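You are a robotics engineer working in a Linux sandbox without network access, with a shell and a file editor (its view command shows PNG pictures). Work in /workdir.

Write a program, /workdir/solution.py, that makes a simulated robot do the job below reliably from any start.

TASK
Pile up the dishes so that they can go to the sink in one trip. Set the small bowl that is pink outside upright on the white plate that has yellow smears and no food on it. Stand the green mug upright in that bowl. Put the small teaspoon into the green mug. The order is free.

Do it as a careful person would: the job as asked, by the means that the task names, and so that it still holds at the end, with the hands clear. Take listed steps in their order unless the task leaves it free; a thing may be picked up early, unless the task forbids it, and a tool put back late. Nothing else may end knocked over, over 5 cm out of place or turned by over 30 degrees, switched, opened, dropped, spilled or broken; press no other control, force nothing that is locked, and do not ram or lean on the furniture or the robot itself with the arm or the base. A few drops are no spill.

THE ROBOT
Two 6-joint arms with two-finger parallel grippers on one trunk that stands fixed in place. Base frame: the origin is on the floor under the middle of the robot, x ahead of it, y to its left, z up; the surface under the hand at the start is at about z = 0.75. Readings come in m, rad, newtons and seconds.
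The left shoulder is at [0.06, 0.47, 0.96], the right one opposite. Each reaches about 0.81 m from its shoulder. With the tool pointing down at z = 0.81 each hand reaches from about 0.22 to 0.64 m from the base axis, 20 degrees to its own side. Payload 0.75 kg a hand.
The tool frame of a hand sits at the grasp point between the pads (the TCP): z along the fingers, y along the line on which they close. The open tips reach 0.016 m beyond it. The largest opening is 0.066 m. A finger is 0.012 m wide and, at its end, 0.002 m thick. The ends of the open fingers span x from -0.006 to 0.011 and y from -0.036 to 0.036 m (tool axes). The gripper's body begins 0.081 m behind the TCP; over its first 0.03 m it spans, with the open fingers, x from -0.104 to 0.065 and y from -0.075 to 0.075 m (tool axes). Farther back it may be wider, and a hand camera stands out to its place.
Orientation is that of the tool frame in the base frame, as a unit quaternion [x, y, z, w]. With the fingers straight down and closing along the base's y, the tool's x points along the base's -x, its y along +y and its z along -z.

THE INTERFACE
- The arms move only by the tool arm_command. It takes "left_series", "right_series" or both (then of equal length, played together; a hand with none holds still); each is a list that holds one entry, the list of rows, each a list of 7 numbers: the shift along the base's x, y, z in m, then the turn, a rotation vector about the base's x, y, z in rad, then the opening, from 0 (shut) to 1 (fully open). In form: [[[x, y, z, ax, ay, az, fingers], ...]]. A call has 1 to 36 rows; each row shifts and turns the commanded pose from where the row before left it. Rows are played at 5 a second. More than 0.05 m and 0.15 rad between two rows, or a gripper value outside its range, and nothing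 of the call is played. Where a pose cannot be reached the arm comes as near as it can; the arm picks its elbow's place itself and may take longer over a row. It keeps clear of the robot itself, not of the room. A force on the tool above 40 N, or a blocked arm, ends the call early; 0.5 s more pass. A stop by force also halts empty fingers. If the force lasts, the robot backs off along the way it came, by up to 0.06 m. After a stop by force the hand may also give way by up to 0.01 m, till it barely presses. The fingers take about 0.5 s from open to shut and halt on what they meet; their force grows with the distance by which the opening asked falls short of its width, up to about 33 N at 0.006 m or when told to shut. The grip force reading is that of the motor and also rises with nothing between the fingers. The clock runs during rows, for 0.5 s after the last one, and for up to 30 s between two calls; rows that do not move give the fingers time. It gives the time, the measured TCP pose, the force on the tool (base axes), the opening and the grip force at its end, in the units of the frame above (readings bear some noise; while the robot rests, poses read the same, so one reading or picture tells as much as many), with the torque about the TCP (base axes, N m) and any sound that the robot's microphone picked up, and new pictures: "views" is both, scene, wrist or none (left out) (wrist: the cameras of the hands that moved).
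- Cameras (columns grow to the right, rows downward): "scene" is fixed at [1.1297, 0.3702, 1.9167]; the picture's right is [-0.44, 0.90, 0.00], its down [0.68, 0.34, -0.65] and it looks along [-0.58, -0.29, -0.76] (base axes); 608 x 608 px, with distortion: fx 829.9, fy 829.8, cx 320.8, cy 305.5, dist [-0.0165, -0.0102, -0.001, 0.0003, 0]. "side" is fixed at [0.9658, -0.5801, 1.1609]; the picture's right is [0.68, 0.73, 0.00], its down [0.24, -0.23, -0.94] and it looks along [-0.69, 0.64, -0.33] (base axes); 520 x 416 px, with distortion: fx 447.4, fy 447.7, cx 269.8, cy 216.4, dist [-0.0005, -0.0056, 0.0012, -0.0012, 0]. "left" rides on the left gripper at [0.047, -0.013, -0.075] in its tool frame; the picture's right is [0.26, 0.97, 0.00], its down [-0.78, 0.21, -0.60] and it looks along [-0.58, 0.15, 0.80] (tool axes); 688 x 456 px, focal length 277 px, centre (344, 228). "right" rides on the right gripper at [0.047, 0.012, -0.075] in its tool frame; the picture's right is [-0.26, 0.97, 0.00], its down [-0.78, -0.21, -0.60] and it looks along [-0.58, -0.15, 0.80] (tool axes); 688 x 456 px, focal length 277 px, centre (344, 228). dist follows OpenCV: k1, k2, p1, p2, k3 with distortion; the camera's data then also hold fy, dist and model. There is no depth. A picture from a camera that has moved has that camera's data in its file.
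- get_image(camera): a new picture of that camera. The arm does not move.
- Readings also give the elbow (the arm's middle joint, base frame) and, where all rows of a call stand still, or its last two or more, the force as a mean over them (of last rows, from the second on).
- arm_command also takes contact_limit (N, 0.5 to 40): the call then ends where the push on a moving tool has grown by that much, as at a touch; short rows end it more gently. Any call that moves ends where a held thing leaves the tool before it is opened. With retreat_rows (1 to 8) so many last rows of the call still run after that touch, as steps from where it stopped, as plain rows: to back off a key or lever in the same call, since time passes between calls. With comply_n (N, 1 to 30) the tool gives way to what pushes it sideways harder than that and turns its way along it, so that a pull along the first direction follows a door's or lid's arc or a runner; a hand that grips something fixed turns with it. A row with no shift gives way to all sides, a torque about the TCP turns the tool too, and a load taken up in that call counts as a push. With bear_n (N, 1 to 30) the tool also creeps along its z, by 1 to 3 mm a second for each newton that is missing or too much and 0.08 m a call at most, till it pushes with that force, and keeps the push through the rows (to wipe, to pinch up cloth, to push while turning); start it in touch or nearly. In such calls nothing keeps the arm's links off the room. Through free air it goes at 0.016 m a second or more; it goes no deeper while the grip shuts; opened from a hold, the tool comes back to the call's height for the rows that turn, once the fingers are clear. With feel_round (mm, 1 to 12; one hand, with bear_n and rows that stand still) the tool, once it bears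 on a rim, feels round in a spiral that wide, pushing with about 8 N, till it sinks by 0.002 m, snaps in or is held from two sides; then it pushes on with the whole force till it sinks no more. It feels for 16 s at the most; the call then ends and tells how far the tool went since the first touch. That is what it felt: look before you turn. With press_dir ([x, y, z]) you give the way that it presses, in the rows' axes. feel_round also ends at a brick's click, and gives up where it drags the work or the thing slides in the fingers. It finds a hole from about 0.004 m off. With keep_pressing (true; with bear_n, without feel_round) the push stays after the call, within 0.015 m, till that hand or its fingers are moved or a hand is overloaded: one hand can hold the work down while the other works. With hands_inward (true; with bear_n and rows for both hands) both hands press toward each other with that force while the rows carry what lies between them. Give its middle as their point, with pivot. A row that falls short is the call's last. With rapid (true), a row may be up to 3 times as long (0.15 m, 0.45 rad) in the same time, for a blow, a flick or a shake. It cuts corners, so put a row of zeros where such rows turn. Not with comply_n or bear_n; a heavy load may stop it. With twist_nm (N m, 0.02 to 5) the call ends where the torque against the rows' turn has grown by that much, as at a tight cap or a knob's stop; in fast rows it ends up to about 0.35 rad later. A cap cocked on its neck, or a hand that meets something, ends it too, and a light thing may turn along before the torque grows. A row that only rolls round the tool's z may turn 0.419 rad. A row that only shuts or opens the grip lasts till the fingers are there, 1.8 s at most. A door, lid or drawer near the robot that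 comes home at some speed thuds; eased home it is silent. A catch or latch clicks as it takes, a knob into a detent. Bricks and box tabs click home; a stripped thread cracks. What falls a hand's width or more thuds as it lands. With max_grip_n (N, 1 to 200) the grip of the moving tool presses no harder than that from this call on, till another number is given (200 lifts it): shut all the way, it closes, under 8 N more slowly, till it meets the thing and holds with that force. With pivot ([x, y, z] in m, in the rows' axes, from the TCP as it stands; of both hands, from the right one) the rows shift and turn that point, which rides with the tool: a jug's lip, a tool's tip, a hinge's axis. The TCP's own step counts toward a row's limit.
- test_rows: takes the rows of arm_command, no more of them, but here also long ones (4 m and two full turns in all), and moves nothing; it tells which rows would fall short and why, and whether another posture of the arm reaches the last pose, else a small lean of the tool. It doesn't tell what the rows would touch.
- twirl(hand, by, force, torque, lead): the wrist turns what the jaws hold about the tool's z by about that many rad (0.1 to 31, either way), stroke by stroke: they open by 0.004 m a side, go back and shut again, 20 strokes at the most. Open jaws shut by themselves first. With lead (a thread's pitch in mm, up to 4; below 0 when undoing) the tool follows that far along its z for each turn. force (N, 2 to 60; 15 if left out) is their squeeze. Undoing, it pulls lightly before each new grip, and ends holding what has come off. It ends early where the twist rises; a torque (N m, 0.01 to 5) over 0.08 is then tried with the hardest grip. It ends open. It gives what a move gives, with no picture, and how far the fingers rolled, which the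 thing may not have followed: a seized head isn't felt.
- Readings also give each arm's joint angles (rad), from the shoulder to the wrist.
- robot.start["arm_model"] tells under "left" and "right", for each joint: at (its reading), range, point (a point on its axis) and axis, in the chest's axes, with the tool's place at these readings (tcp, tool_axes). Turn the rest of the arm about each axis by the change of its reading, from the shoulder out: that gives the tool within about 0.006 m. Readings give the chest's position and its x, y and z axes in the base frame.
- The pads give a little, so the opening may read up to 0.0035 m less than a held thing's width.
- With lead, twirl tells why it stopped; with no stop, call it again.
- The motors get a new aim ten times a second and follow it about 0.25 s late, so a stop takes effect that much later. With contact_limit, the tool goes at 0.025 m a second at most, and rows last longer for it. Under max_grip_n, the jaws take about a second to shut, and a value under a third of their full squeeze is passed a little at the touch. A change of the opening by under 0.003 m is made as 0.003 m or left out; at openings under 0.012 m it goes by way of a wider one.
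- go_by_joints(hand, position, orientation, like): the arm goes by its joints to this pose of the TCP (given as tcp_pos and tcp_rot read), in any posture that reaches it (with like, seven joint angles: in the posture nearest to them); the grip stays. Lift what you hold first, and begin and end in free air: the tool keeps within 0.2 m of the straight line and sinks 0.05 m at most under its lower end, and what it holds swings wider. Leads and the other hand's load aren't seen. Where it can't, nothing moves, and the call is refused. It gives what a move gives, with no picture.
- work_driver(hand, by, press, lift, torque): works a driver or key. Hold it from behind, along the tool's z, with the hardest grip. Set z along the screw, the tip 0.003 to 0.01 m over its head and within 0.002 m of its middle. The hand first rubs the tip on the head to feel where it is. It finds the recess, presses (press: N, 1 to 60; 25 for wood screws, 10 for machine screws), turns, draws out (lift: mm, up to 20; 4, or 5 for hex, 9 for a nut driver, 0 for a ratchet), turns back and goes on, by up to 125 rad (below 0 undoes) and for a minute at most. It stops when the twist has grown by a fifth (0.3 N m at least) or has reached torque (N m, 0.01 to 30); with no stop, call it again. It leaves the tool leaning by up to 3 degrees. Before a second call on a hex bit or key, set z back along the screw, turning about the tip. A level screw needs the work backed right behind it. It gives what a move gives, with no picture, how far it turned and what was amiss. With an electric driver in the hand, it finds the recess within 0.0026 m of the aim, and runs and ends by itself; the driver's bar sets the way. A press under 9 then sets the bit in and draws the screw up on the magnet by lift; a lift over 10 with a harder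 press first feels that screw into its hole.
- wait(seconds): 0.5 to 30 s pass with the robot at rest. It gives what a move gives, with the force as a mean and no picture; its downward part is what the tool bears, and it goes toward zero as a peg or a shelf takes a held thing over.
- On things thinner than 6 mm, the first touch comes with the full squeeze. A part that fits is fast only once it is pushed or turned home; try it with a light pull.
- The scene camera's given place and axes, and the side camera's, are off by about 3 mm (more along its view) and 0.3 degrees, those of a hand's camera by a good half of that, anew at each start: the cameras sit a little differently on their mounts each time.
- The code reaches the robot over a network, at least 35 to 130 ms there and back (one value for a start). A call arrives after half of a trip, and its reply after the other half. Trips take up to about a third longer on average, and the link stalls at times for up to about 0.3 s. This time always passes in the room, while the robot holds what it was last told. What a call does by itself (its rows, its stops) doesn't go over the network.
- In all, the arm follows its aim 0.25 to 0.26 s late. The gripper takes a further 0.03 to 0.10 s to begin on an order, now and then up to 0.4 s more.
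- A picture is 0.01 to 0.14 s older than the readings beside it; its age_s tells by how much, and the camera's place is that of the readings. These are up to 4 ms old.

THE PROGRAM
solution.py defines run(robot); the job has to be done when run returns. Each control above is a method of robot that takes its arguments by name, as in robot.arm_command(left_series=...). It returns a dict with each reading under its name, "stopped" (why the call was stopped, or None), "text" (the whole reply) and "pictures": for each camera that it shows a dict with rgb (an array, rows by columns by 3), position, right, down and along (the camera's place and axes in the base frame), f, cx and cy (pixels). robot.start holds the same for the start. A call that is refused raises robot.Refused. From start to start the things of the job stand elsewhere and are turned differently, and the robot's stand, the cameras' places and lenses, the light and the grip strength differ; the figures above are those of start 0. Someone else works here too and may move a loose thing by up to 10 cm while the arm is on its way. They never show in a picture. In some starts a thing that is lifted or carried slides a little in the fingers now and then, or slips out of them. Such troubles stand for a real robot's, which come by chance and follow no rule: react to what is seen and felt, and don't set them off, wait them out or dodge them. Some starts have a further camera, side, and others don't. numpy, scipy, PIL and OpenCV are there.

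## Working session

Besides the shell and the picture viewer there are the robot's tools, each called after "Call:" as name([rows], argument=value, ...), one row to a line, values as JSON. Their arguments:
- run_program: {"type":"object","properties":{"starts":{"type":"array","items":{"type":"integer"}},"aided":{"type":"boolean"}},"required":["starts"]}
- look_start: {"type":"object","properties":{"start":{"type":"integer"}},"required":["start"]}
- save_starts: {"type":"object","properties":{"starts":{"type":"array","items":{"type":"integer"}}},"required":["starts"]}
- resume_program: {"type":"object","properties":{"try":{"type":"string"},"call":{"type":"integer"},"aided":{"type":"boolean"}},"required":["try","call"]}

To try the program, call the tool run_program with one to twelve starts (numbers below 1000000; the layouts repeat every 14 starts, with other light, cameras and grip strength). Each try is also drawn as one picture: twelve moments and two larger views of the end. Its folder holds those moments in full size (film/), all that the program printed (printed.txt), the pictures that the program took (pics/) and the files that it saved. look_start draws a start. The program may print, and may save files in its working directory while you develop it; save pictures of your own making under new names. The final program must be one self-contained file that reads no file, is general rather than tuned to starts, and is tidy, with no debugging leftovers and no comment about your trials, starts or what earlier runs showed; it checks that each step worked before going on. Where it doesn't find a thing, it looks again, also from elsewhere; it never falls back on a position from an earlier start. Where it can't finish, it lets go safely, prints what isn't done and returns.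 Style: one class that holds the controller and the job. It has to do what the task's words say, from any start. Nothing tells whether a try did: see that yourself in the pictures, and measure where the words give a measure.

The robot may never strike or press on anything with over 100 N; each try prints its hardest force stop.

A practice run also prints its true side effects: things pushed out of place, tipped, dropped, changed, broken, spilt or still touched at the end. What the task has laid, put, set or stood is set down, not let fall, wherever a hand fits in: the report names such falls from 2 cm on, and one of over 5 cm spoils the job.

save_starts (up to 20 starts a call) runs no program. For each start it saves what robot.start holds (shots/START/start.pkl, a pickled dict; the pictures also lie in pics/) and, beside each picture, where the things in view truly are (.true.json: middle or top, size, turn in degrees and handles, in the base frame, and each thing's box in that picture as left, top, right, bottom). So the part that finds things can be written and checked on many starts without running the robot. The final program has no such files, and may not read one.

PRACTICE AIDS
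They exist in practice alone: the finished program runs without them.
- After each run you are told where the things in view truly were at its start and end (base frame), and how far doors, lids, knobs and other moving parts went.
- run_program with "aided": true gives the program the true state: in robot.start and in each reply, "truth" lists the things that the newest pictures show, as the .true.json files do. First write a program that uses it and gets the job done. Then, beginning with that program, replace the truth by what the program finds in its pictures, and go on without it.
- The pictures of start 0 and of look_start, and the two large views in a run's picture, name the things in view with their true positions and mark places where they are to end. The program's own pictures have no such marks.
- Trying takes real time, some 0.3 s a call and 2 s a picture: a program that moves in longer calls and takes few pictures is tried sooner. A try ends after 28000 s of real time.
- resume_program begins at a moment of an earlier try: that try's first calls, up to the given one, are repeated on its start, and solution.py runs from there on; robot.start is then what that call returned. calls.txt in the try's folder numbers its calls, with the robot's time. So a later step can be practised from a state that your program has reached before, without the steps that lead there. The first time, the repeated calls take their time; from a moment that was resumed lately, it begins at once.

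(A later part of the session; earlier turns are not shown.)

View /workdir/viz/scene_0.png

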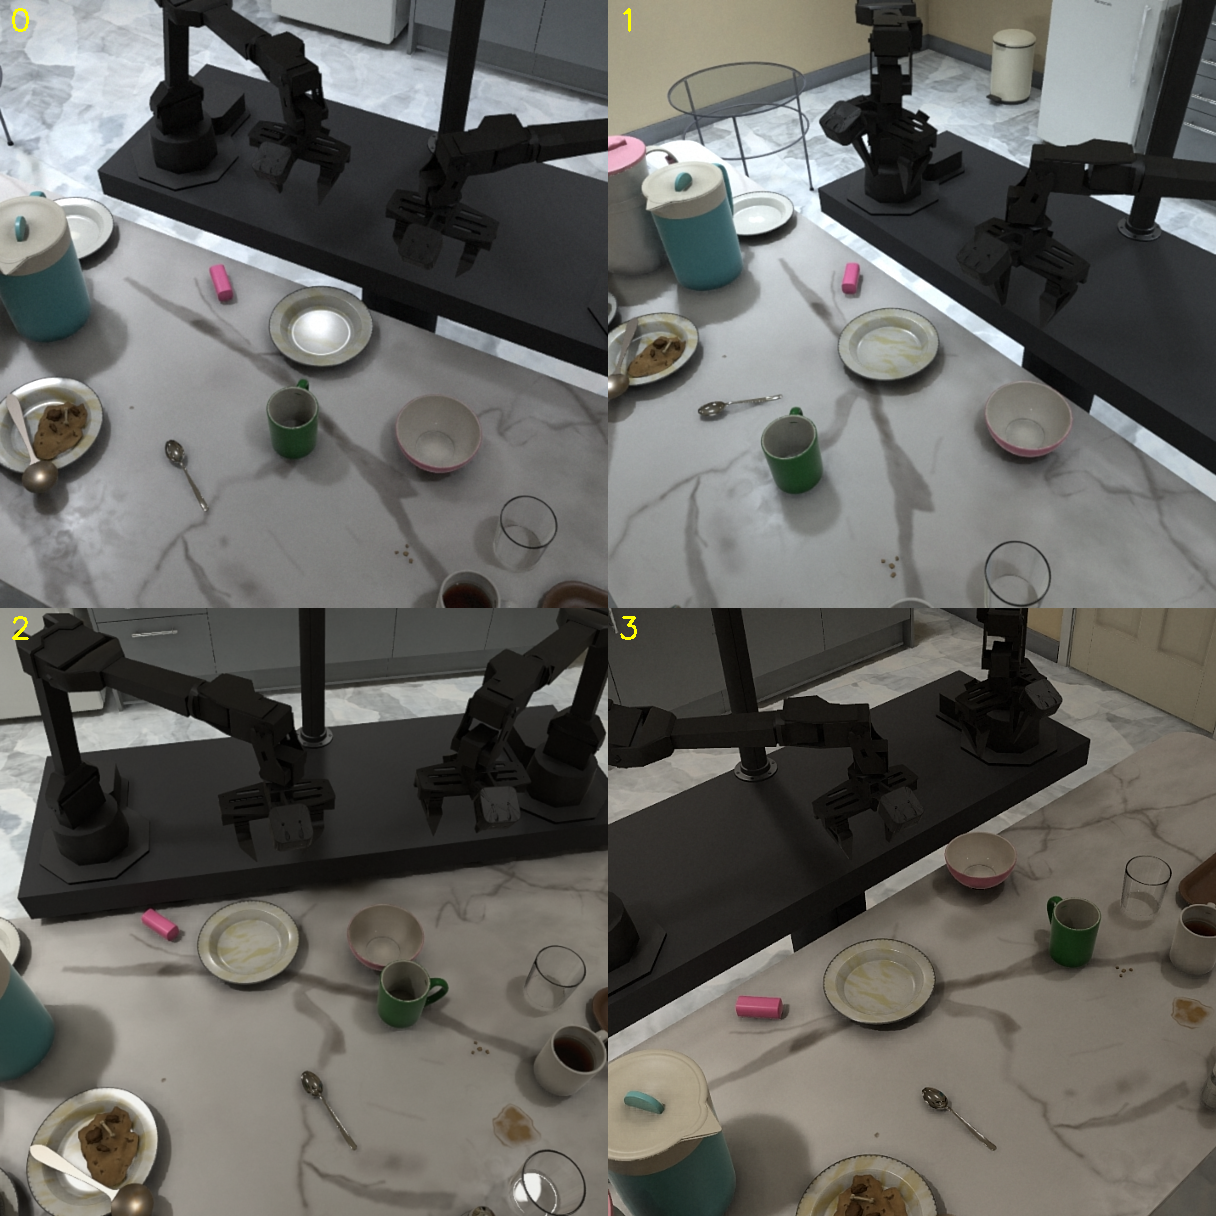

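View /workdir/viz/scene_4.png

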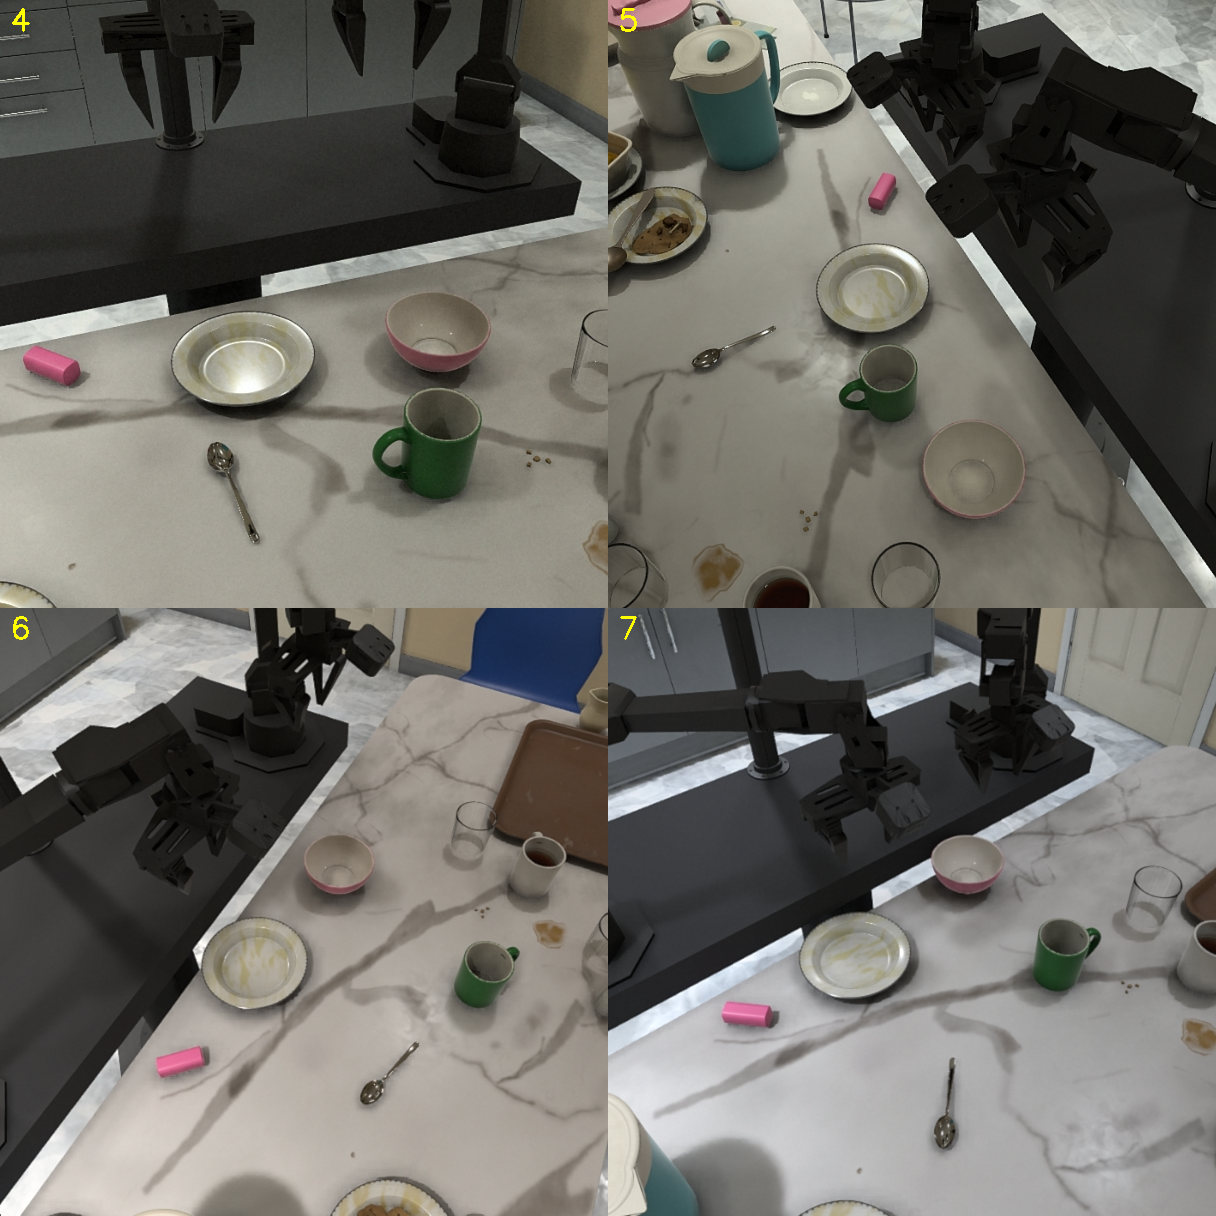

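View /workdir/viz/scene_8.png

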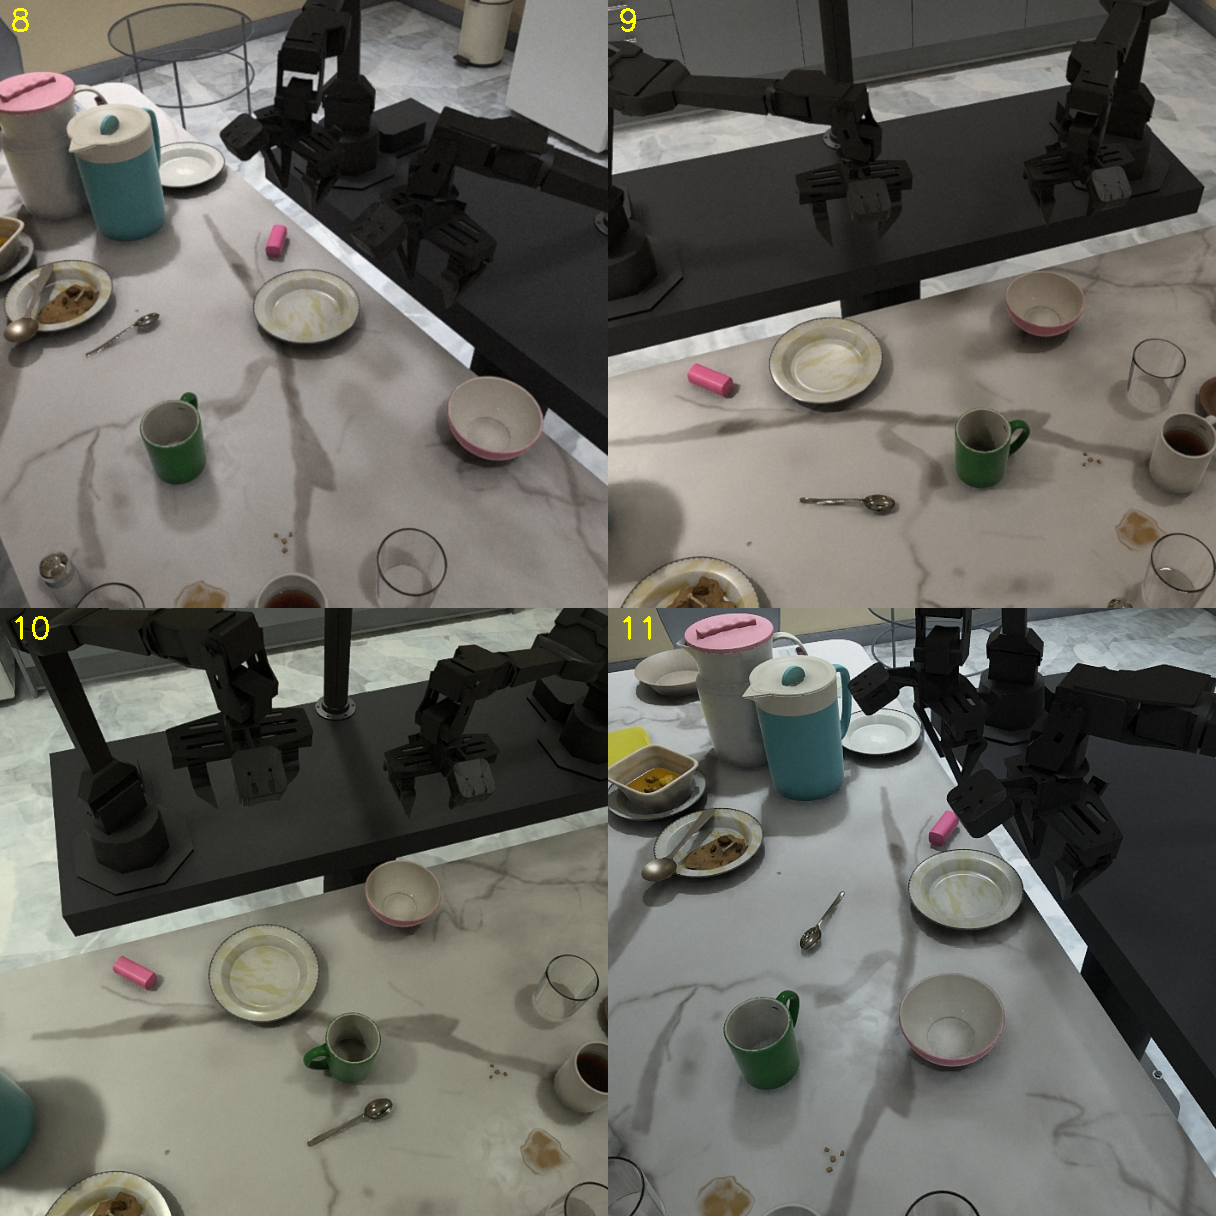

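```bash
cd /workdir; cat > dev_truth.py <<'EOF'
import pickle, json, numpy as np, glob
def things(s):
    T=[]
    for f in sorted(glob.glob(f'/workdir/shots/{s}/pics/*.true.json')):
        for t in json.load(open(f))['things']:
            if not any(u['name']==t['name'] and u.get('centre')==t.get('centre') for u in T): T.append(t)
    return T
if __name__=='__main__':
    names={}
    for s in range(20):
        T=things(s)
        print(s, ' | '.join(f"{t['name']} {t['centre'][:2]} {t['yaw']}" for t in T if t['name'] in('mug','small bowl','curry plate','teaspoon')))
    for s in (16,17,18,19):
        for t in things(s): 
            if t['name'] not in names: names[t['name']]=1; print(s,t)
EOF
python3 dev_truth.py
python3 - <<'EOF'
import pickle, numpy as np, cv2
for cam in ('left','right','side'):
    ims=[]
    for s in range(1,7):
        d=pickle.load(open(f'/workdir/shots/{s}/start.pkl','rb'))
        im=d['pictures'][cam]['rgb'][:,:,::-1].copy()
        cv2.putText(im,str(s),(10,30),0,1,(0,255,255),2)
        ims.append(im)
    cv2.imwrite(f'/workdir/viz/{cam}_1.png',np.vstack([np.hstack(ims[:2]),np.hstack(ims[2:4]),np.hstack(ims[4:])]))
EOF
```

```text
0 small bowl [0.427, 0.224] -115.0 | curry plate [0.292, -0.047] 93.0 | mug [0.492, 0.008] -168.0 | teaspoon [0.644, -0.107] -123.0
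1 small bowl [0.316, 0.138] -136.0 | curry plate [0.348, -0.159] -64.0 | mug [0.606, -0.073] -130.0 | teaspoon [0.613, -0.237] -27.0 | mug [0.665, 0.275] 110.0
2 small bowl [0.35, 0.037] 40.0 | curry plate [0.296, -0.202] 100.0 | mug [0.467, 0.056] 86.0 | teaspoon [0.617, -0.111] -156.0 | mug [0.615, 0.275] 110.0
3 small bowl [0.277, 0.179] -153.0 | curry plate [0.366, -0.136] 12.0 | mug [0.504, 0.168] 166.0 | teaspoon [0.636, -0.207] -174.0
4 small bowl [0.412, 0.218] 51.0 | curry plate [0.35, -0.026] 2.0 | mug [0.589, 0.112] -91.0 | teaspoon [0.541, -0.087] -175.0
5 small bowl [0.389, 0.251] 11.0 | curry plate [0.382, -0.108] -100.0 | mug [0.454, 0.084] -3.0 | teaspoon [0.619, -0.108] 7.0
6 small bowl [0.33, 0.241] 34.0 | curry plate [0.288, -0.006] -61.0 | mug [0.659, 0.148] 59.0 | teaspoon [0.577, -0.072] -107.0
7 small bowl [0.257, 0.155] 169.0 | curry plate [0.286, -0.118] -103.0 | mug [0.519, 0.141] 76.0 | teaspoon [0.576, -0.16] -47.0 | mug [0.665, 0.325] 110.0
8 small bowl [0.278, 0.146] 94.0 | curry plate [0.34, -0.224] -120.0 | mug [0.648, -0.099] -139.0 | teaspoon [0.621, -0.366] -177.0 | mug [0.665, 0.225] 110.0
9 small bowl [0.328, 0.2] -44.0 | curry plate [0.303, -0.177] -85.0 | mug [0.566, 0.007] 92.0 | teaspoon [0.56, -0.215] 66.0 | mug [0.665, 0.275] 110.0
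10 small bowl [0.278, -0.033] 32.0 | curry plate [0.342, -0.304] 53.0 | mug [0.524, -0.231] -90.0 | teaspoon [0.616, -0.245] 98.0
11 small bowl [0.422, 0.145] 34.0 | curry plate [0.301, -0.099] 79.0 | mug [0.643, 0.088] -134.0 | teaspoon [0.529, -0.125] 50.0
12 small bowl [0.432, 0.154] 103.0 | curry plate [0.291, -0.086] -72.0 | mug [0.517, -0.064] -84.0 | teaspoon [0.653, -0.121] -19.0 | mug [0.665, 0.325] 110.0
13 small bowl [0.342, 0.226] 90.0 | curry plate [0.335, -0.065] -178.0 | mug [0.58, 0.105] -122.0 | teaspoon [0.625, -0.204] -177.0 | mug [0.665, 0.325] 110.0
14 small bowl [0.427, 0.224] -115.0 | curry plate [0.292, -0.047] 93.0 | mug [0.492, 0.008] -168.0 | teaspoon [0.644, -0.107] -123.0
15 small bowl [0.316, 0.138] -136.0 | curry plate [0.348, -0.159] -64.0 | mug [0.606, -0.073] -130.0 | teaspoon [0.613, -0.237] -27.0 | mug [0.665, 0.275] 110.0
16 small bowl [0.35, 0.037] 40.0 | curry plate [0.296, -0.202] 100.0 | mug [0.467, 0.056] 86.0 | teaspoon [0.617, -0.111] -156.0 | mug [0.615, 0.275] 110.0
17 small bowl [0.277, 0.179] -153.0 | curry plate [0.366, -0.136] 12.0 | mug [0.504, 0.168] 166.0 | teaspoon [0.636, -0.207] -174.0 | mug [0.665, 0.325] 110.0
18 small bowl [0.412, 0.218] 51.0 | curry plate [0.35, -0.026] 2.0 | mug [0.589, 0.112] -91.0 | teaspoon [0.541, -0.087] -175.0
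19 small bowl [0.389, 0.251] 11.0 | curry plate [0.382, -0.108] -100.0 | mug [0.454, 0.084] -3.0 | teaspoon [0.619, -0.108] 7.0 | mug [0.665, 0.325] 110.0
16 {'name': 'small bowl', 'centre': [0.35, 0.037, 0.781], 'size': [0.135, 0.133, 0.062], 'yaw': 40.0, 'tilt': 0, 'foot_top_z': [0.75, 0.812], 'box': [186, 7, 325, 160]}
16 {'name': 'curry plate', 'centre': [0.296, -0.202, 0.764], 'size': [0.185, 0.185, 0.028], 'yaw': 100.0, 'tilt': 0, 'foot_top_z': [0.75, 0.778], 'box': [0, 0, 113, 77]}
16 {'name': 'mug', 'centre': [0.467, 0.056, 0.797], 'size': [0.116, 0.078, 0.095], 'yaw': 86.0, 'tilt': 0, 'foot_top_z': [0.75, 0.845], 'handles': [[0.47, 0.109, 0.805]], 'box': [228, 158, 316, 238]}
16 {'name': 'teaspoon', 'centre': [0.617, -0.111, 0.757], 'size': [0.14, 0.029, 0.014], 'yaw': -156.0, 'tilt': 0, 'foot_top_z': [0.75, 0.764], 'handles': [[0.635, -0.103, 0.757]]}
16 {'name': 'tumbler', 'centre': [0.48, 0.295, 0.796], 'size': [0.08, 0.078, 0.092], 'yaw': -90.0, 'tilt': 0, 'foot_top_z': [0.75, 0.842], 'box': [412, 199, 481, 278]}
16 {'name': 'toothpick holder', 'centre': [0.229, -0.361, 0.764], 'size': [0.029, 0.029, 0.062], 'yaw': -46.0, 'tilt': 90, 'foot_top_z': [0.75, 0.779]}
16 {'name': 'holder cap', 'centre': [0.204, -0.384, 0.764], 'size': [0.029, 0.029, 0.011], 'yaw': -49.0, 'tilt': 90, 'foot_top_z': [0.75, 0.779]}
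16 {'name': 'chicken scrap', 'centre': [0.58, -0.432, 0.765], 'size': [0.026, 0.012, 0.007], 'yaw': -117.0, 'tilt': 9, 'foot_top_z': [0.76, 0.77]}
16 {'name': 'jug lid', 'centre': [0.432, -0.602, 0.97], 'size': [0.182, 0.149, 0.029], 'yaw': 28.0, 'tilt': 0, 'foot_top_z': [0.955, 0.984]}
16 {'name': 'chicken bone', 'centre': [0.595, -0.439, 0.766], 'size': [0.033, 0.006, 0.006], 'yaw': -142.0, 'tilt': 7, 'foot_top_z': [0.762, 0.77]}
16 {'name': 'flatbread piece', 'centre': [0.615, -0.442, 0.758], 'corners': [[0.668, -0.451, 0.757], [0.669, -0.424, 0.758], [0.564, -0.428, 0.768], [0.593, -0.485, 0.757]], 'top_z': 0.769}
17 {'name': 'bread crumb', 'centre': [0.61, 0.2, 0.752], 'size': [0.008, 0.006, 0.004], 'yaw': -90.0, 'tilt': 0, 'foot_top_z': [0.75, 0.754]}
```

View /workdir/viz/right_1.png

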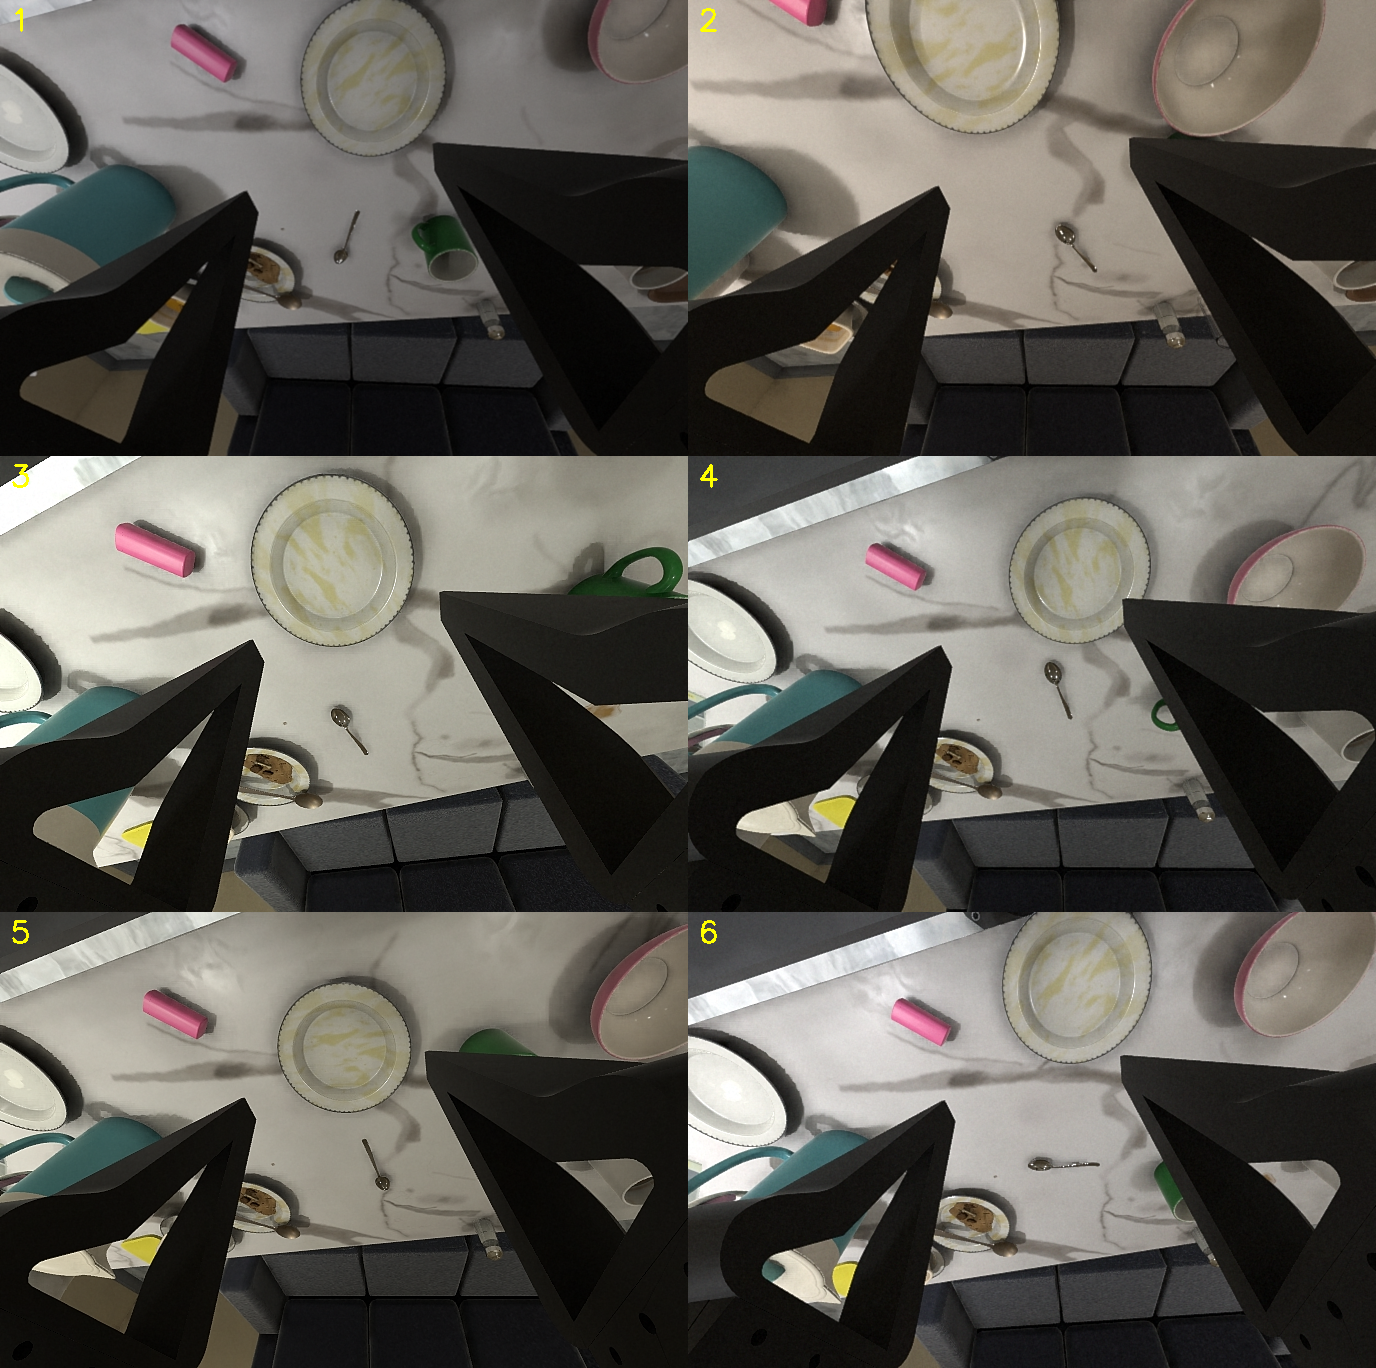

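```bash
cd /workdir; cat > solution.py <<'EOF'
import numpy as np, pickle
from scipy.spatial.transform import Rotation as Rot
np.set_printoptions(precision=4, suppress=True, linewidth=200)
DOWN=Rot.from_quat([0,1,0,0])
def pose(az,tilt,spin=0):
    return Rot.from_euler('z',az,degrees=True)*Rot.from_euler('y',-tilt,degrees=True)*Rot.from_euler('z',spin,degrees=True)*DOWN
def run(robot):
    s=robot.start
    cmd={h:(np.array(s[h+'_tcp_pos']),Rot.from_quat(s[h+'_tcp_rot'])) for h in('left','right')}
    log=[]
    def move(h,p,R,g=1.0,views=None,step=0.04,hold=0,**kw):
        p0,R0=cmd[h]; p=np.array(p,float); d=p-p0; w=(R*R0.inv()).as_rotvec()
        n=int(max(1,np.ceil(np.linalg.norm(d)/step),np.ceil(np.linalg.norm(w)/0.12)))
        rows=[list(d/n)+list(w/n)+[g]]*n+[[0]*6+[g]]*hold
        a={h+'_series':[rows]}; a.update(kw)
        if views:a['views']=views
        r=robot.arm_command(**a)
        cmd[h]=(p,R)
        e=np.array(r[h+'_tcp_pos'])-p; er=np.degrees((Rot.from_quat(r[h+'_tcp_rot'])*R.inv()).as_rotvec())
        print(h,'t',r['clock'],'cmd',p,'err mm',np.round(e*1000,1),'deg',np.round(er,1),'F',r[h+'_contact_force'],'gap',r[h+'_finger_gap'],'q',r[h+'_joint angles'],r['stopped'])
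        log.append((h,p,R.as_quat(),r))
        return r
    r=move('right',[0.28,-0.15,1.0],pose(45,0),views='both'); print(r['text']); print(r.keys())
    r=move('right',[0.28,-0.15,1.0],pose(45,0),hold=3); print(r['text'])
    move('right',[0.28,-0.15,1.0],pose(45,0))
    move('left',[0.30,0.35,1.05],pose(-30,0))
    for k in range(6): move('right',[0.28,-0.15,1.0-0.003*(k+1)],pose(45,0))
    for k in range(6): move('right',[0.28,-0.15,0.982+0.003*(k+1)],pose(45,0))
    for k in range(5): move('right',[0.28+0.003*(k+1),-0.15,1.0],pose(45,0))
    for k in range(5): move('right',[0.295-0.003*(k+1),-0.15,1.0],pose(45,0))
    move('right',[0.28,-0.12,0.90],pose(45,0),views='wrist')
    move('right',[0.28,-0.12,0.90],pose(45,0),g=0.5,views='wrist')
    move('right',[0.28,-0.12,0.90],pose(45,0),g=0.0,hold=2,views='wrist')
    move('right',[0.30,-0.05,0.98],pose(45,0,90),views='wrist')
    move('right',[0.30,-0.05,0.98],pose(45,0,-90),views='wrist')
    move('right',[0.40,-0.05,0.98],pose(45,20),views='wrist')
    move('right',[0.49,0.0,0.93],pose(45,30),views='wrist')
    move('right',[0.49,0.0,0.89],pose(45,45),views='wrist')
    move('right',[0.62,-0.11,0.86],pose(33,45),views='both')
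    move('right',[0.28,-0.15,1.0],pose(45,0),views='wrist')
    print(robot.test_rows(right_series=[[[0.6,0.1,-0.2,0,0,0,1]]]))
    pickle.dump(log,open('log.pkl','wb'))
EOF
```

```text
(no output)
```

Call:
run_program(starts=[0], aided=true)

```text
start 0: the program ran to its end; ended at 48 s after 37 calls; force stops 0; side effects: none; picture: runs/002_start0/film.png
truly, at the start (base frame, m): small bowl middle [0.427, 0.224, 0.781], turned -115.0 degrees; curry plate middle [0.292, -0.047, 0.764], turned 93.0 degrees; mug middle [0.492, 0.008, 0.797], turned -168.0 degrees; teaspoon middle [0.644, -0.107, 0.757], turned -123.0 degrees; toothpick holder middle [0.279, -0.261, 0.764], turned -46.0 degrees; holder cap middle [0.254, -0.284, 0.764], turned -49.0 degrees; tumbler middle [0.53, 0.395, 0.796], turned -90.0 degrees; bread crumb middle [0.61, 0.25, 0.752], turned -90.0 degrees
truly, at the end (base frame, m): small bowl middle [0.427, 0.224, 0.781], turned -115.0 degrees; curry plate middle [0.292, -0.047, 0.764], turned 93.0 degrees; mug middle [0.492, 0.008, 0.797], turned -168.0 degrees; teaspoon middle [0.644, -0.107, 0.757], turned -123.0 degrees; toothpick holder middle [0.279, -0.261, 0.764], turned -46.0 degrees; holder cap middle [0.254, -0.284, 0.764], turned -49.0 degrees; tumbler middle [0.53, 0.395, 0.796], turned -90.0 degrees; jug lid middle [0.482, -0.502, 0.97], turned 28.0 degrees; water jug middle [0.46, -0.514, 0.859], turned 28.0 degrees; bread crumb middle [0.61, 0.25, 0.752], turned -90.0 degrees
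-6.2 -3.  -0.5] deg [-0.1  1.5  0.5] F [-14.8, -15.1, -1.6] gap 0.0659 q [0.836, 0.695, 0.0, 1.035, -0.005, 0.906, 0.047] None
right t 43.4 cmd [0.49 0.   0.89] err mm [ -3.8  -5.  -25. ] deg [-1.4  2.5  0.5] F [14.9, 15.6, -6.4] gap 0.0659 q [0.834, 0.674, 0.0, 1.4, -0.056, 0.333, 0.091] None
right t 45.0 cmd [ 0.62 -0.11  0.86] err mm [-5.6 -3.  -0.9] deg [0.6 1.  1. ] F [-17.4, -9.9, 2.3] gap 0.0659 q [0.562, 0.764, 0.0, 1.267, 0.106, 0.335, -0.112] None
right t 47.7 cmd [ 0.28 -0.15  1.  ] err mm [ 0.9  0.7 -7.8] deg [-0.6  1.1  0.2] F [7.0, 9.5, -1.9] gap 0.0659 q [0.963, 0.134, 0.0, 1.63, 0.01, 1.398, 0.171] None
{'stopped': None, 'text': 'right hand would fall short: row 1 (row 1: the arm is stretched; short by 0.382 m and 0.0 rad; no clear posture reaches the last pose from here)', 'right hand would fall short': 'row 1 (row 1: the arm is stretched; short by 0.382 m and 0.0 rad; no clear posture reaches the last pose from here)', 'truth': [{'name': 'small bowl', 'centre': [0.427, 0.224, 0.781], 'size': [0.135, 0.133, 0.062], 'yaw': -115.0, 'tilt': 0, 'foot_top_z': [0.75, 0.812]}, {'name': 'curry plate', 'centre': [0.292, -0.047, 0.764], 'size': [0.185, 0.185, 0.028], 'yaw': 93.0, 'tilt': 0, 'foot_top_z': [0.75, 0.778]}, {'name': 'mug', 'centre': [0.492, 0.008, 0.797], 'size': [0.116, 0.078, 0.095], 'yaw': -168.0, 'tilt': 0, 'foot_top_z': [0.75, 0.845], 'handles': [[0.44, -0.003, 0.805]]}, {'name': 'teaspoon', 'centre': [0.644, -0.107, 0.757], 'size': [0.14, 0.029, 0.014], 'yaw': -123.0, 'tilt': 0, 'foot_top_z': [0.75, 0.764], 'handles': [[0.654, -0.091, 0.757]]}, {'name': 'toothpick holder', 'centre': [0.279, -0.261, 0.764], 'size': [0.029, 0.029, 0.062], 'yaw': -46.0, 'tilt': 90, 'foot_top_z': [0.75, 0.779]}, {'name': 'holder cap', 'centre': [0.254, -0.284, 0.764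], 'size': [0.029, 0.029, 0.011], 'yaw': -49.0, 'tilt': 90, 'foot_top_z': [0.75, 0.779]}, {'name': 'tumbler', 'centre': [0.53, 0.395, 0.796], 'size': [0.08, 0.078, 0.092], 'yaw': -90.0, 'tilt': 0, 'foot_top_z': [0.75, 0.842]}, {'name': 'jug lid', 'centre': [0.482, -0.502, 0.97], 'size': [0.182, 0.149, 0.029], 'yaw': 28.0, 'tilt': 0, 'foot_top_z': [0.955, 0.984]}, {'name': 'water jug', 'centre': [0.46, -0.514, 0.859], 'size': [0.229, 0.15, 0.218], 'yaw': 28.0, 'tilt': 0, 'foot_top_z': [0.75, 0.968], 'handles': [[0.364, -0.565, 0.89]]}, {'name': 'bread crumb', 'centre': [0.61, 0.25, 0.752], 'size': [0.008, 0.006, 0.004], 'yaw': -90.0, 'tilt': 0, 'foot_top_z': [0.75, 0.754]}], 'pictures': {}}
```

```bash
cd /workdir; ls runs/002_start0 runs/002_start0/pics; cut -c1-230 runs/002_start0/printed.txt | head -90; head -5 runs/002_start0/calls.txt | cut -c1-300; ls
```

```text
runs/002_start0:
calls.txt
film
film.png
log.pkl
pics
printed.txt
solution.py

runs/002_start0/pics:
000_left.json
000_left.png
000_right.json
000_right.png
000_scene.json
000_scene.png
000_side.json
000_side.png
001_right.json
001_right.png
001_scene.json
001_scene.png
030_right.json
030_right.png
032_right.json
032_right.png
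033_right.json
033_right.png
034_right.json
034_right.png
036_right.json
036_right.png
038_right.json
038_right.png
039_right.json
039_right.png
040_right.json
040_right.png
042_right.json
042_right.png
042_scene.json
042_scene.png
043_right.json
043_right.png
right t 2.0 cmd [ 0.28 -0.15  1.  ] err mm [-0.1  0.9 -6.7] deg [-0.8  1.7 -0.2] F [9.6, 14.9, 2.4] gap 0.0659 q [0.962, 0.138, 0.0, 1.62, 0.016, 1.412, 0.176] None
clock: 2.0
left_tcp_pos: [0.3213, 0.1501, 1.0532]
left_tcp_rot: [0.001, 1.0, 0.005, -0.003]
left_contact_force: [-2.0, 4.1, -3.6]
left_wrist_torque: [-0.25, -0.05, -0.05]
left_finger_gap: 0.0659
left_finger_force: 0.0
left_joint angles: [0.887, 0.19, 0.0, 1.349, -0.002, 1.613, 0.885]
left_elbow: [0.1329, 0.3809, 1.2428]
right_tcp_pos: [0.2799, -0.1491, 0.9933]
right_tcp_rot: [-0.381, 0.924, -0.001, -0.016]
right_contact_force: [9.6, 14.9, 2.4]
right_wrist_torque: [-0.28, 0.11, -0.01]
right_finger_gap: 0.0659
right_finger_force: 0.0
right_joint angles: [0.962, 0.138, 0.0, 1.62, 0.016, 1.412, 0.176]
right_elbow: [0.1171, -0.388, 1.2492]
right joints allow a turn about the tool's z of: [2.793, -3.142]
chest position: [0.0001, 0.0, 0.96]
chest axes: [[1.0, 0.0, 0.0], [0.0, 1.0, 0.0], [0.0, 0.0, 1.0]]
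dict_keys(['stopped', 'text', 'clock', 'left_tcp_pos', 'left_tcp_rot', 'left_contact_force', 'left_wrist_torque', 'left_finger_gap', 'left_finger_force', 'left_joint angles', 'left_elbow', 'right_tcp_pos', 'right_tcp_rot', 'right_
right t 3.5 cmd [ 0.28 -0.15  1.  ] err mm [-0.2  0.5 -6.9] deg [-0.8  1.6  0. ] F [9.3, 14.6, 2.5] gap 0.0659 q [0.962, 0.138, 0.0, 1.623, 0.016, 1.41, 0.173] None
clock: 3.5
left_tcp_pos: [0.3212, 0.15, 1.0533]
left_tcp_rot: [0.001, 1.0, 0.005, -0.003]
left_contact_force: [-2.0, 3.7, -2.8]
left_mean force: [-2.18, 3.52, -2.84]
left_wrist_torque: [-0.21, -0.06, -0.04]
left_finger_gap: 0.0659
left_finger_force: 0.0
left_joint angles: [0.887, 0.19, 0.0, 1.349, -0.002, 1.613, 0.885]
left_elbow: [0.1329, 0.3809, 1.2428]
right_tcp_pos: [0.2798, -0.1495, 0.9931]
right_tcp_rot: [-0.383, 0.924, -0.001, -0.016]
right_contact_force: [9.3, 14.6, 2.5]
right_mean force: [9.2, 14.68, 2.31]
right_wrist_torque: [-0.28, 0.16, -0.03]
right_finger_gap: 0.0659
right_finger_force: 0.0
right_joint angles: [0.962, 0.138, 0.0, 1.623, 0.016, 1.41, 0.173]
right_elbow: [0.1171, -0.388, 1.2492]
right joints allow a turn about the tool's z of: [2.793, -3.142]
chest position: [0.0001, 0.0, 0.96]
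chest axes: [[1.0, 0.0, 0.0], [0.0, 1.0, 0.0], [0.0, 0.0, 1.0]]
right t 4.3 cmd [ 0.28 -0.15  1.  ] err mm [-0.2  0.4 -6.9] deg [-0.9  1.8 -0.1] F [8.5, 13.2, 1.4] gap 0.0659 q [0.962, 0.136, 0.0, 1.623, 0.016, 1.41, 0.173] None
left t 6.2 cmd [0.3  0.35 1.05] err mm [ 2.4 -3.   1.9] deg [-0.3  0.9  0.2] F [10.0, -5.8, 4.2] gap 0.0659 q [0.459, -0.279, 0.0, 1.894, 0.014, 1.539, -0.061] None
right t 7.0 cmd [ 0.28  -0.15   0.997] err mm [ 0.1  0.5 -5.1] deg [-0.5  1.5 -0.1] F [8.7, 13.6, 2.8] gap 0.0659 q [0.962, 0.136, 0.0, 1.628, 0.016, 1.403, 0.173] None
right t 7.8 cmd [ 0.28  -0.15   0.994] err mm [ 0.   0.3 -4. ] deg [-0.5  1.5 -0.1] F [8.8, 12.7, 2.4] gap 0.0659 q [0.96, 0.134, 0.0, 1.635, 0.016, 1.395, 0.173] None
right t 8.6 cmd [ 0.28  -0.15   0.991] err mm [-0.2  0.  -3.9] deg [-0.5  1.5  0. ] F [9.0, 12.0, 3.5] gap 0.0659 q [0.96, 0.134, 0.0, 1.646, 0.016, 1.384, 0.173] None
right t 9.4 cmd [ 0.28  -0.15   0.988] err mm [-0.5 -0.3 -3.1] deg [-0.5  1.4 -0.1] F [7.5, 11.6, 3.0] gap 0.0659 q [0.96, 0.134, 0.0, 1.655, 0.017, 1.374, 0.173] None
right t 10.2 cmd [ 0.28  -0.15   0.985] err mm [-0.5 -0.3 -2.5] deg [-0.3  1.4 -0.1] F [8.1, 10.7, 3.2] gap 0.0659 q [0.96, 0.134, 0.0, 1.662, 0.017, 1.365, 0.173] None
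right t 11.1 cmd [ 0.28  -0.15   0.982] err mm [-0.7 -0.5 -1.6] deg [-0.3  1.3 -0.1] F [6.4, 10.0, 3.6] gap 0.0659 q [0.96, 0.134, 0.0, 1.67, 0.017, 1.356, 0.173] None
right t 11.9 cmd [ 0.28  -0.15   0.985] err mm [-1.1 -1.  -4.6] deg [-0.5  1.4 -0.1] F [0.4, 2.3, -4.2] gap 0.0659 q [0.96, 0.134, 0.0, 1.67, 0.017, 1.358, 0.173] None
right t 12.7 cmd [ 0.28  -0.15   0.988] err mm [-1.6 -2.2 -7.3] deg [-0.7  1.6 -0.1] F [-1.8, 0.6, -6.9] gap 0.0659 q [0.96, 0.133, 0.0, 1.67, 0.017, 1.365, 0.171] None
right t 13.5 cmd [ 0.28  -0.15   0.991] err mm [-1.7 -2.1 -7.6] deg [-0.8  1.7 -0.1] F [0.0, 0.5, -7.3] gap 0.0659 q [0.96, 0.133, 0.0, 1.662, 0.017, 1.377, 0.171] None
right t 14.3 cmd [ 0.28  -0.15   0.994] err mm [-1.6 -1.8 -8.2] deg [-0.8  1.7 -0.1] F [-0.4, -0.5, -9.0] gap 0.0659 q [0.96, 0.133, 0.0, 1.653, 0.017, 1.386, 0.171] None
right t 15.1 cmd [ 0.28  -0.15   0.997] err mm [-1.4 -1.8 -8.7] deg [-1.   1.7  0. ] F [-0.6, -0.5, -7.9] gap 0.0659 q [0.96, 0.133, 0.0, 1.646, 0.017, 1.396, 0.171] None
right t 16.0 cmd [ 0.28 -0.15  1.  ] err mm [-1.3 -1.5 -9.2] deg [-1.   1.7  0. ] F [0.7, 0.4, -7.6] gap 0.0659 q [0.96, 0.133, 0.0, 1.637, 0.017, 1.405, 0.171] None
right t 16.8 cmd [ 0.283 -0.15   1.   ] err mm [-2.5 -0.8 -6.6] deg [-0.7  1.6 -0.1] F [-3.0, -1.4, -7.0] gap 0.0659 q [0.958, 0.131, 0.0, 1.628, 0.017, 1.407, 0.169] None
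right t 17.6 cmd [ 0.286 -0.15   1.   ] err mm [-2.1 -0.9 -3.7] deg [-0.3  1.4  0. ] F [-4.6, -3.5, -7.2] gap 0.0659 q [0.951, 0.131, 0.0, 1.62, 0.017, 1.41, 0.162] None
right t 18.4 cmd [ 0.289 -0.15   1.   ] err mm [-2.1 -1.1 -1.1] deg [-0.   1.2 -0.1] F [-5.9, -6.9, -6.4] gap 0.0659 q [0.944, 0.131, 0.0, 1.611, 0.017, 1.414, 0.157] None
right t 19.3 cmd [ 0.292 -0.15   1.   ] err mm [-2.3 -1.4  1.2] deg [ 0.2  1.1 -0.1] F [-7.9, -8.7, -6.3] gap 0.0659 q [0.937, 0.131, 0.0, 1.602, 0.017, 1.417, 0.15] None
right t 20.1 cmd [ 0.295 -0.15   1.   ] err mm [-2.9 -2.   2.4] deg [ 0.4  0.9 -0.1] F [-9.0, -9.4, -5.5] gap 0.0659 q [0.932, 0.133, 0.0, 1.597, 0.017, 1.417, 0.143] None
right t 20.9 cmd [ 0.292 -0.15   1.   ] err mm [ 0.2 -1.9  2.5] deg [ 0.4  0.8 -0.1] F [-3.4, -6.5, -3.3] gap 0.0659 q [0.932, 0.133, 0.0, 1.597, 0.017, 1.417, 0.143] None
right t 21.7 cmd [ 0.289 -0.15   1.   ] err mm [ 1.4 -0.8  2.6] deg [ 0.4  0.9 -0.1] F [4.6, 4.9, 2.6] gap 0.0659 q [0.937, 0.133, 0.0, 1.597, 0.017, 1.417, 0.15] None
right t 22.5 cmd [ 0.286 -0.15   1.   ] err mm [ 1.7 -0.9  0.3] deg [ 0.   1.1 -0.1] F [5.6, 7.7, 4.6] gap 0.0659 q [0.942, 0.133, 0.0, 1.606, 0.017, 1.417, 0.155] None
right t 23.4 cmd [ 0.283 -0.15   1.   ] err mm [ 1.4 -1.1 -2.8] deg [-0.3  1.4 -0.1] F [9.1, 10.6, 3.5] gap 0.0659 q [0.949, 0.131, 0.0, 1.616, 0.017, 1.414, 0.161] None
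right t 24.2 cmd [ 0.28 -0.15  1.  ] err mm [ 1.5 -0.7 -4.9] deg [-0.6  1.6  0. ] F [9.8, 12.4, 3.7] gap 0.0659 q [0.955, 0.131, 0.0, 1.623, 0.017, 1.41, 0.166] None
right t 25.4 cmd [ 0.28 -0.12  0.9 ] err mm [ 0.6 -2.8  9.5] deg [0.9 0.5 0. ] F [1.5, 0.7, 5.3] gap 0.0659 q [0.997, 0.267, 0.0, 1.731, 0.017, 1.134, 0.204] None
right t 26.4 cmd [ 0.28 -0.12  0.9 ] err mm [ 0.2 -1.8  8. ] deg [1.  0.3 0. ] F [1.9, 1.3, 5.9] gap 0.0331 q [1.002, 0.269, 0.0, 1.733, 0.014, 1.127, 0.209] None
right t 28.1 cmd [ 0.28 -0.12  0.9 ] err mm [-1.2 -1.4  7.5] deg [1.1 0.6 0. ] F [-0.4, 0.8, 5.4] gap 0.0 q [1.0, 0.271, 0.0, 1.735, 0.021, 1.127, 0.206] None
right t 31.5 cmd [ 0.3  -0.05  0.98] err mm [-0.8 -3.   2.4] deg [-0.8  1.6 -0.5] F [-9.8, -17.3, -4.9] gap 0.0659 q [1.044, 0.461, 0.0, 1.178, 0.016, 1.529, -1.304] None
right t 37.5 cmd [ 0.3  -0.05  0.98] err mm [-0.2 -2.2 -6.8] deg [-1.2 -0.1  0.2] F [-1.0, -3.0, -3.9] gap 0.0659 q [1.054, 0.461, 0.0, 1.21, -0.01, 1.489, 1.836] None
right t 41.0 cmd [ 0.4  -0.05  0.98] err mm [ -2.1  -0.4 -17.3] deg [-1.2  2.2 -0. ] F [13.8, 18.9, 1.8] gap 0.0659 q [0.901, 0.445, 0.0, 1.299, -0.024, 1.091, 0.126] None
right t 42.2 cmd [0.49 0.   0.93] err mm [-6.2 -3.  -0.5] deg [-0.1  1.5  0.5] F [-14.8, -15.1, -1.6] gap 0.0659 q [0.836, 0.695, 0.0, 1.035, -0.005, 0.906, 0.047] None
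right t 43.4 cmd [0.49 0.   0.89] err mm [ -3.8  -5.  -25. ] deg [-1.4  2.5  0.5] F [14.9, 15.6, -6.4] gap 0.0659 q [0.834, 0.674, 0.0, 1.4, -0.056, 0.333, 0.091] None
right t 45.0 cmd [ 0.62 -0.11  0.86] err mm [-5.6 -3.  -0.9] deg [0.6 1.  1. ] F [-17.4, -9.9, 2.3] gap 0.0659 q [0.562, 0.764, 0.0, 1.267, 0.106, 0.335, -0.112] None
right t 47.7 cmd [ 0.28 -0.15  1.  ] err mm [ 0.9  0.7 -7.8] deg [-0.6  1.1  0.2] F [7.0, 9.5, -1.9] gap 0.0659 q [0.963, 0.134, 0.0, 1.63, 0.01, 1.398, 0.171] None
{'stopped': None, 'text': 'right hand would fall short: row 1 (row 1: the arm is stretched; short by 0.382 m and 0.0 rad; no clear posture reaches the last pose from here)', 'right hand would fall short': 'row 1 (row 1: the arm is
1 2.0 s arm_command
2 3.5 s arm_command
3 4.3 s arm_command
4 6.2 s arm_command
5 7.0 s arm_command
dev_show.py
dev_truth.py
pics
runs
shots
solution.py
start0
viz
```

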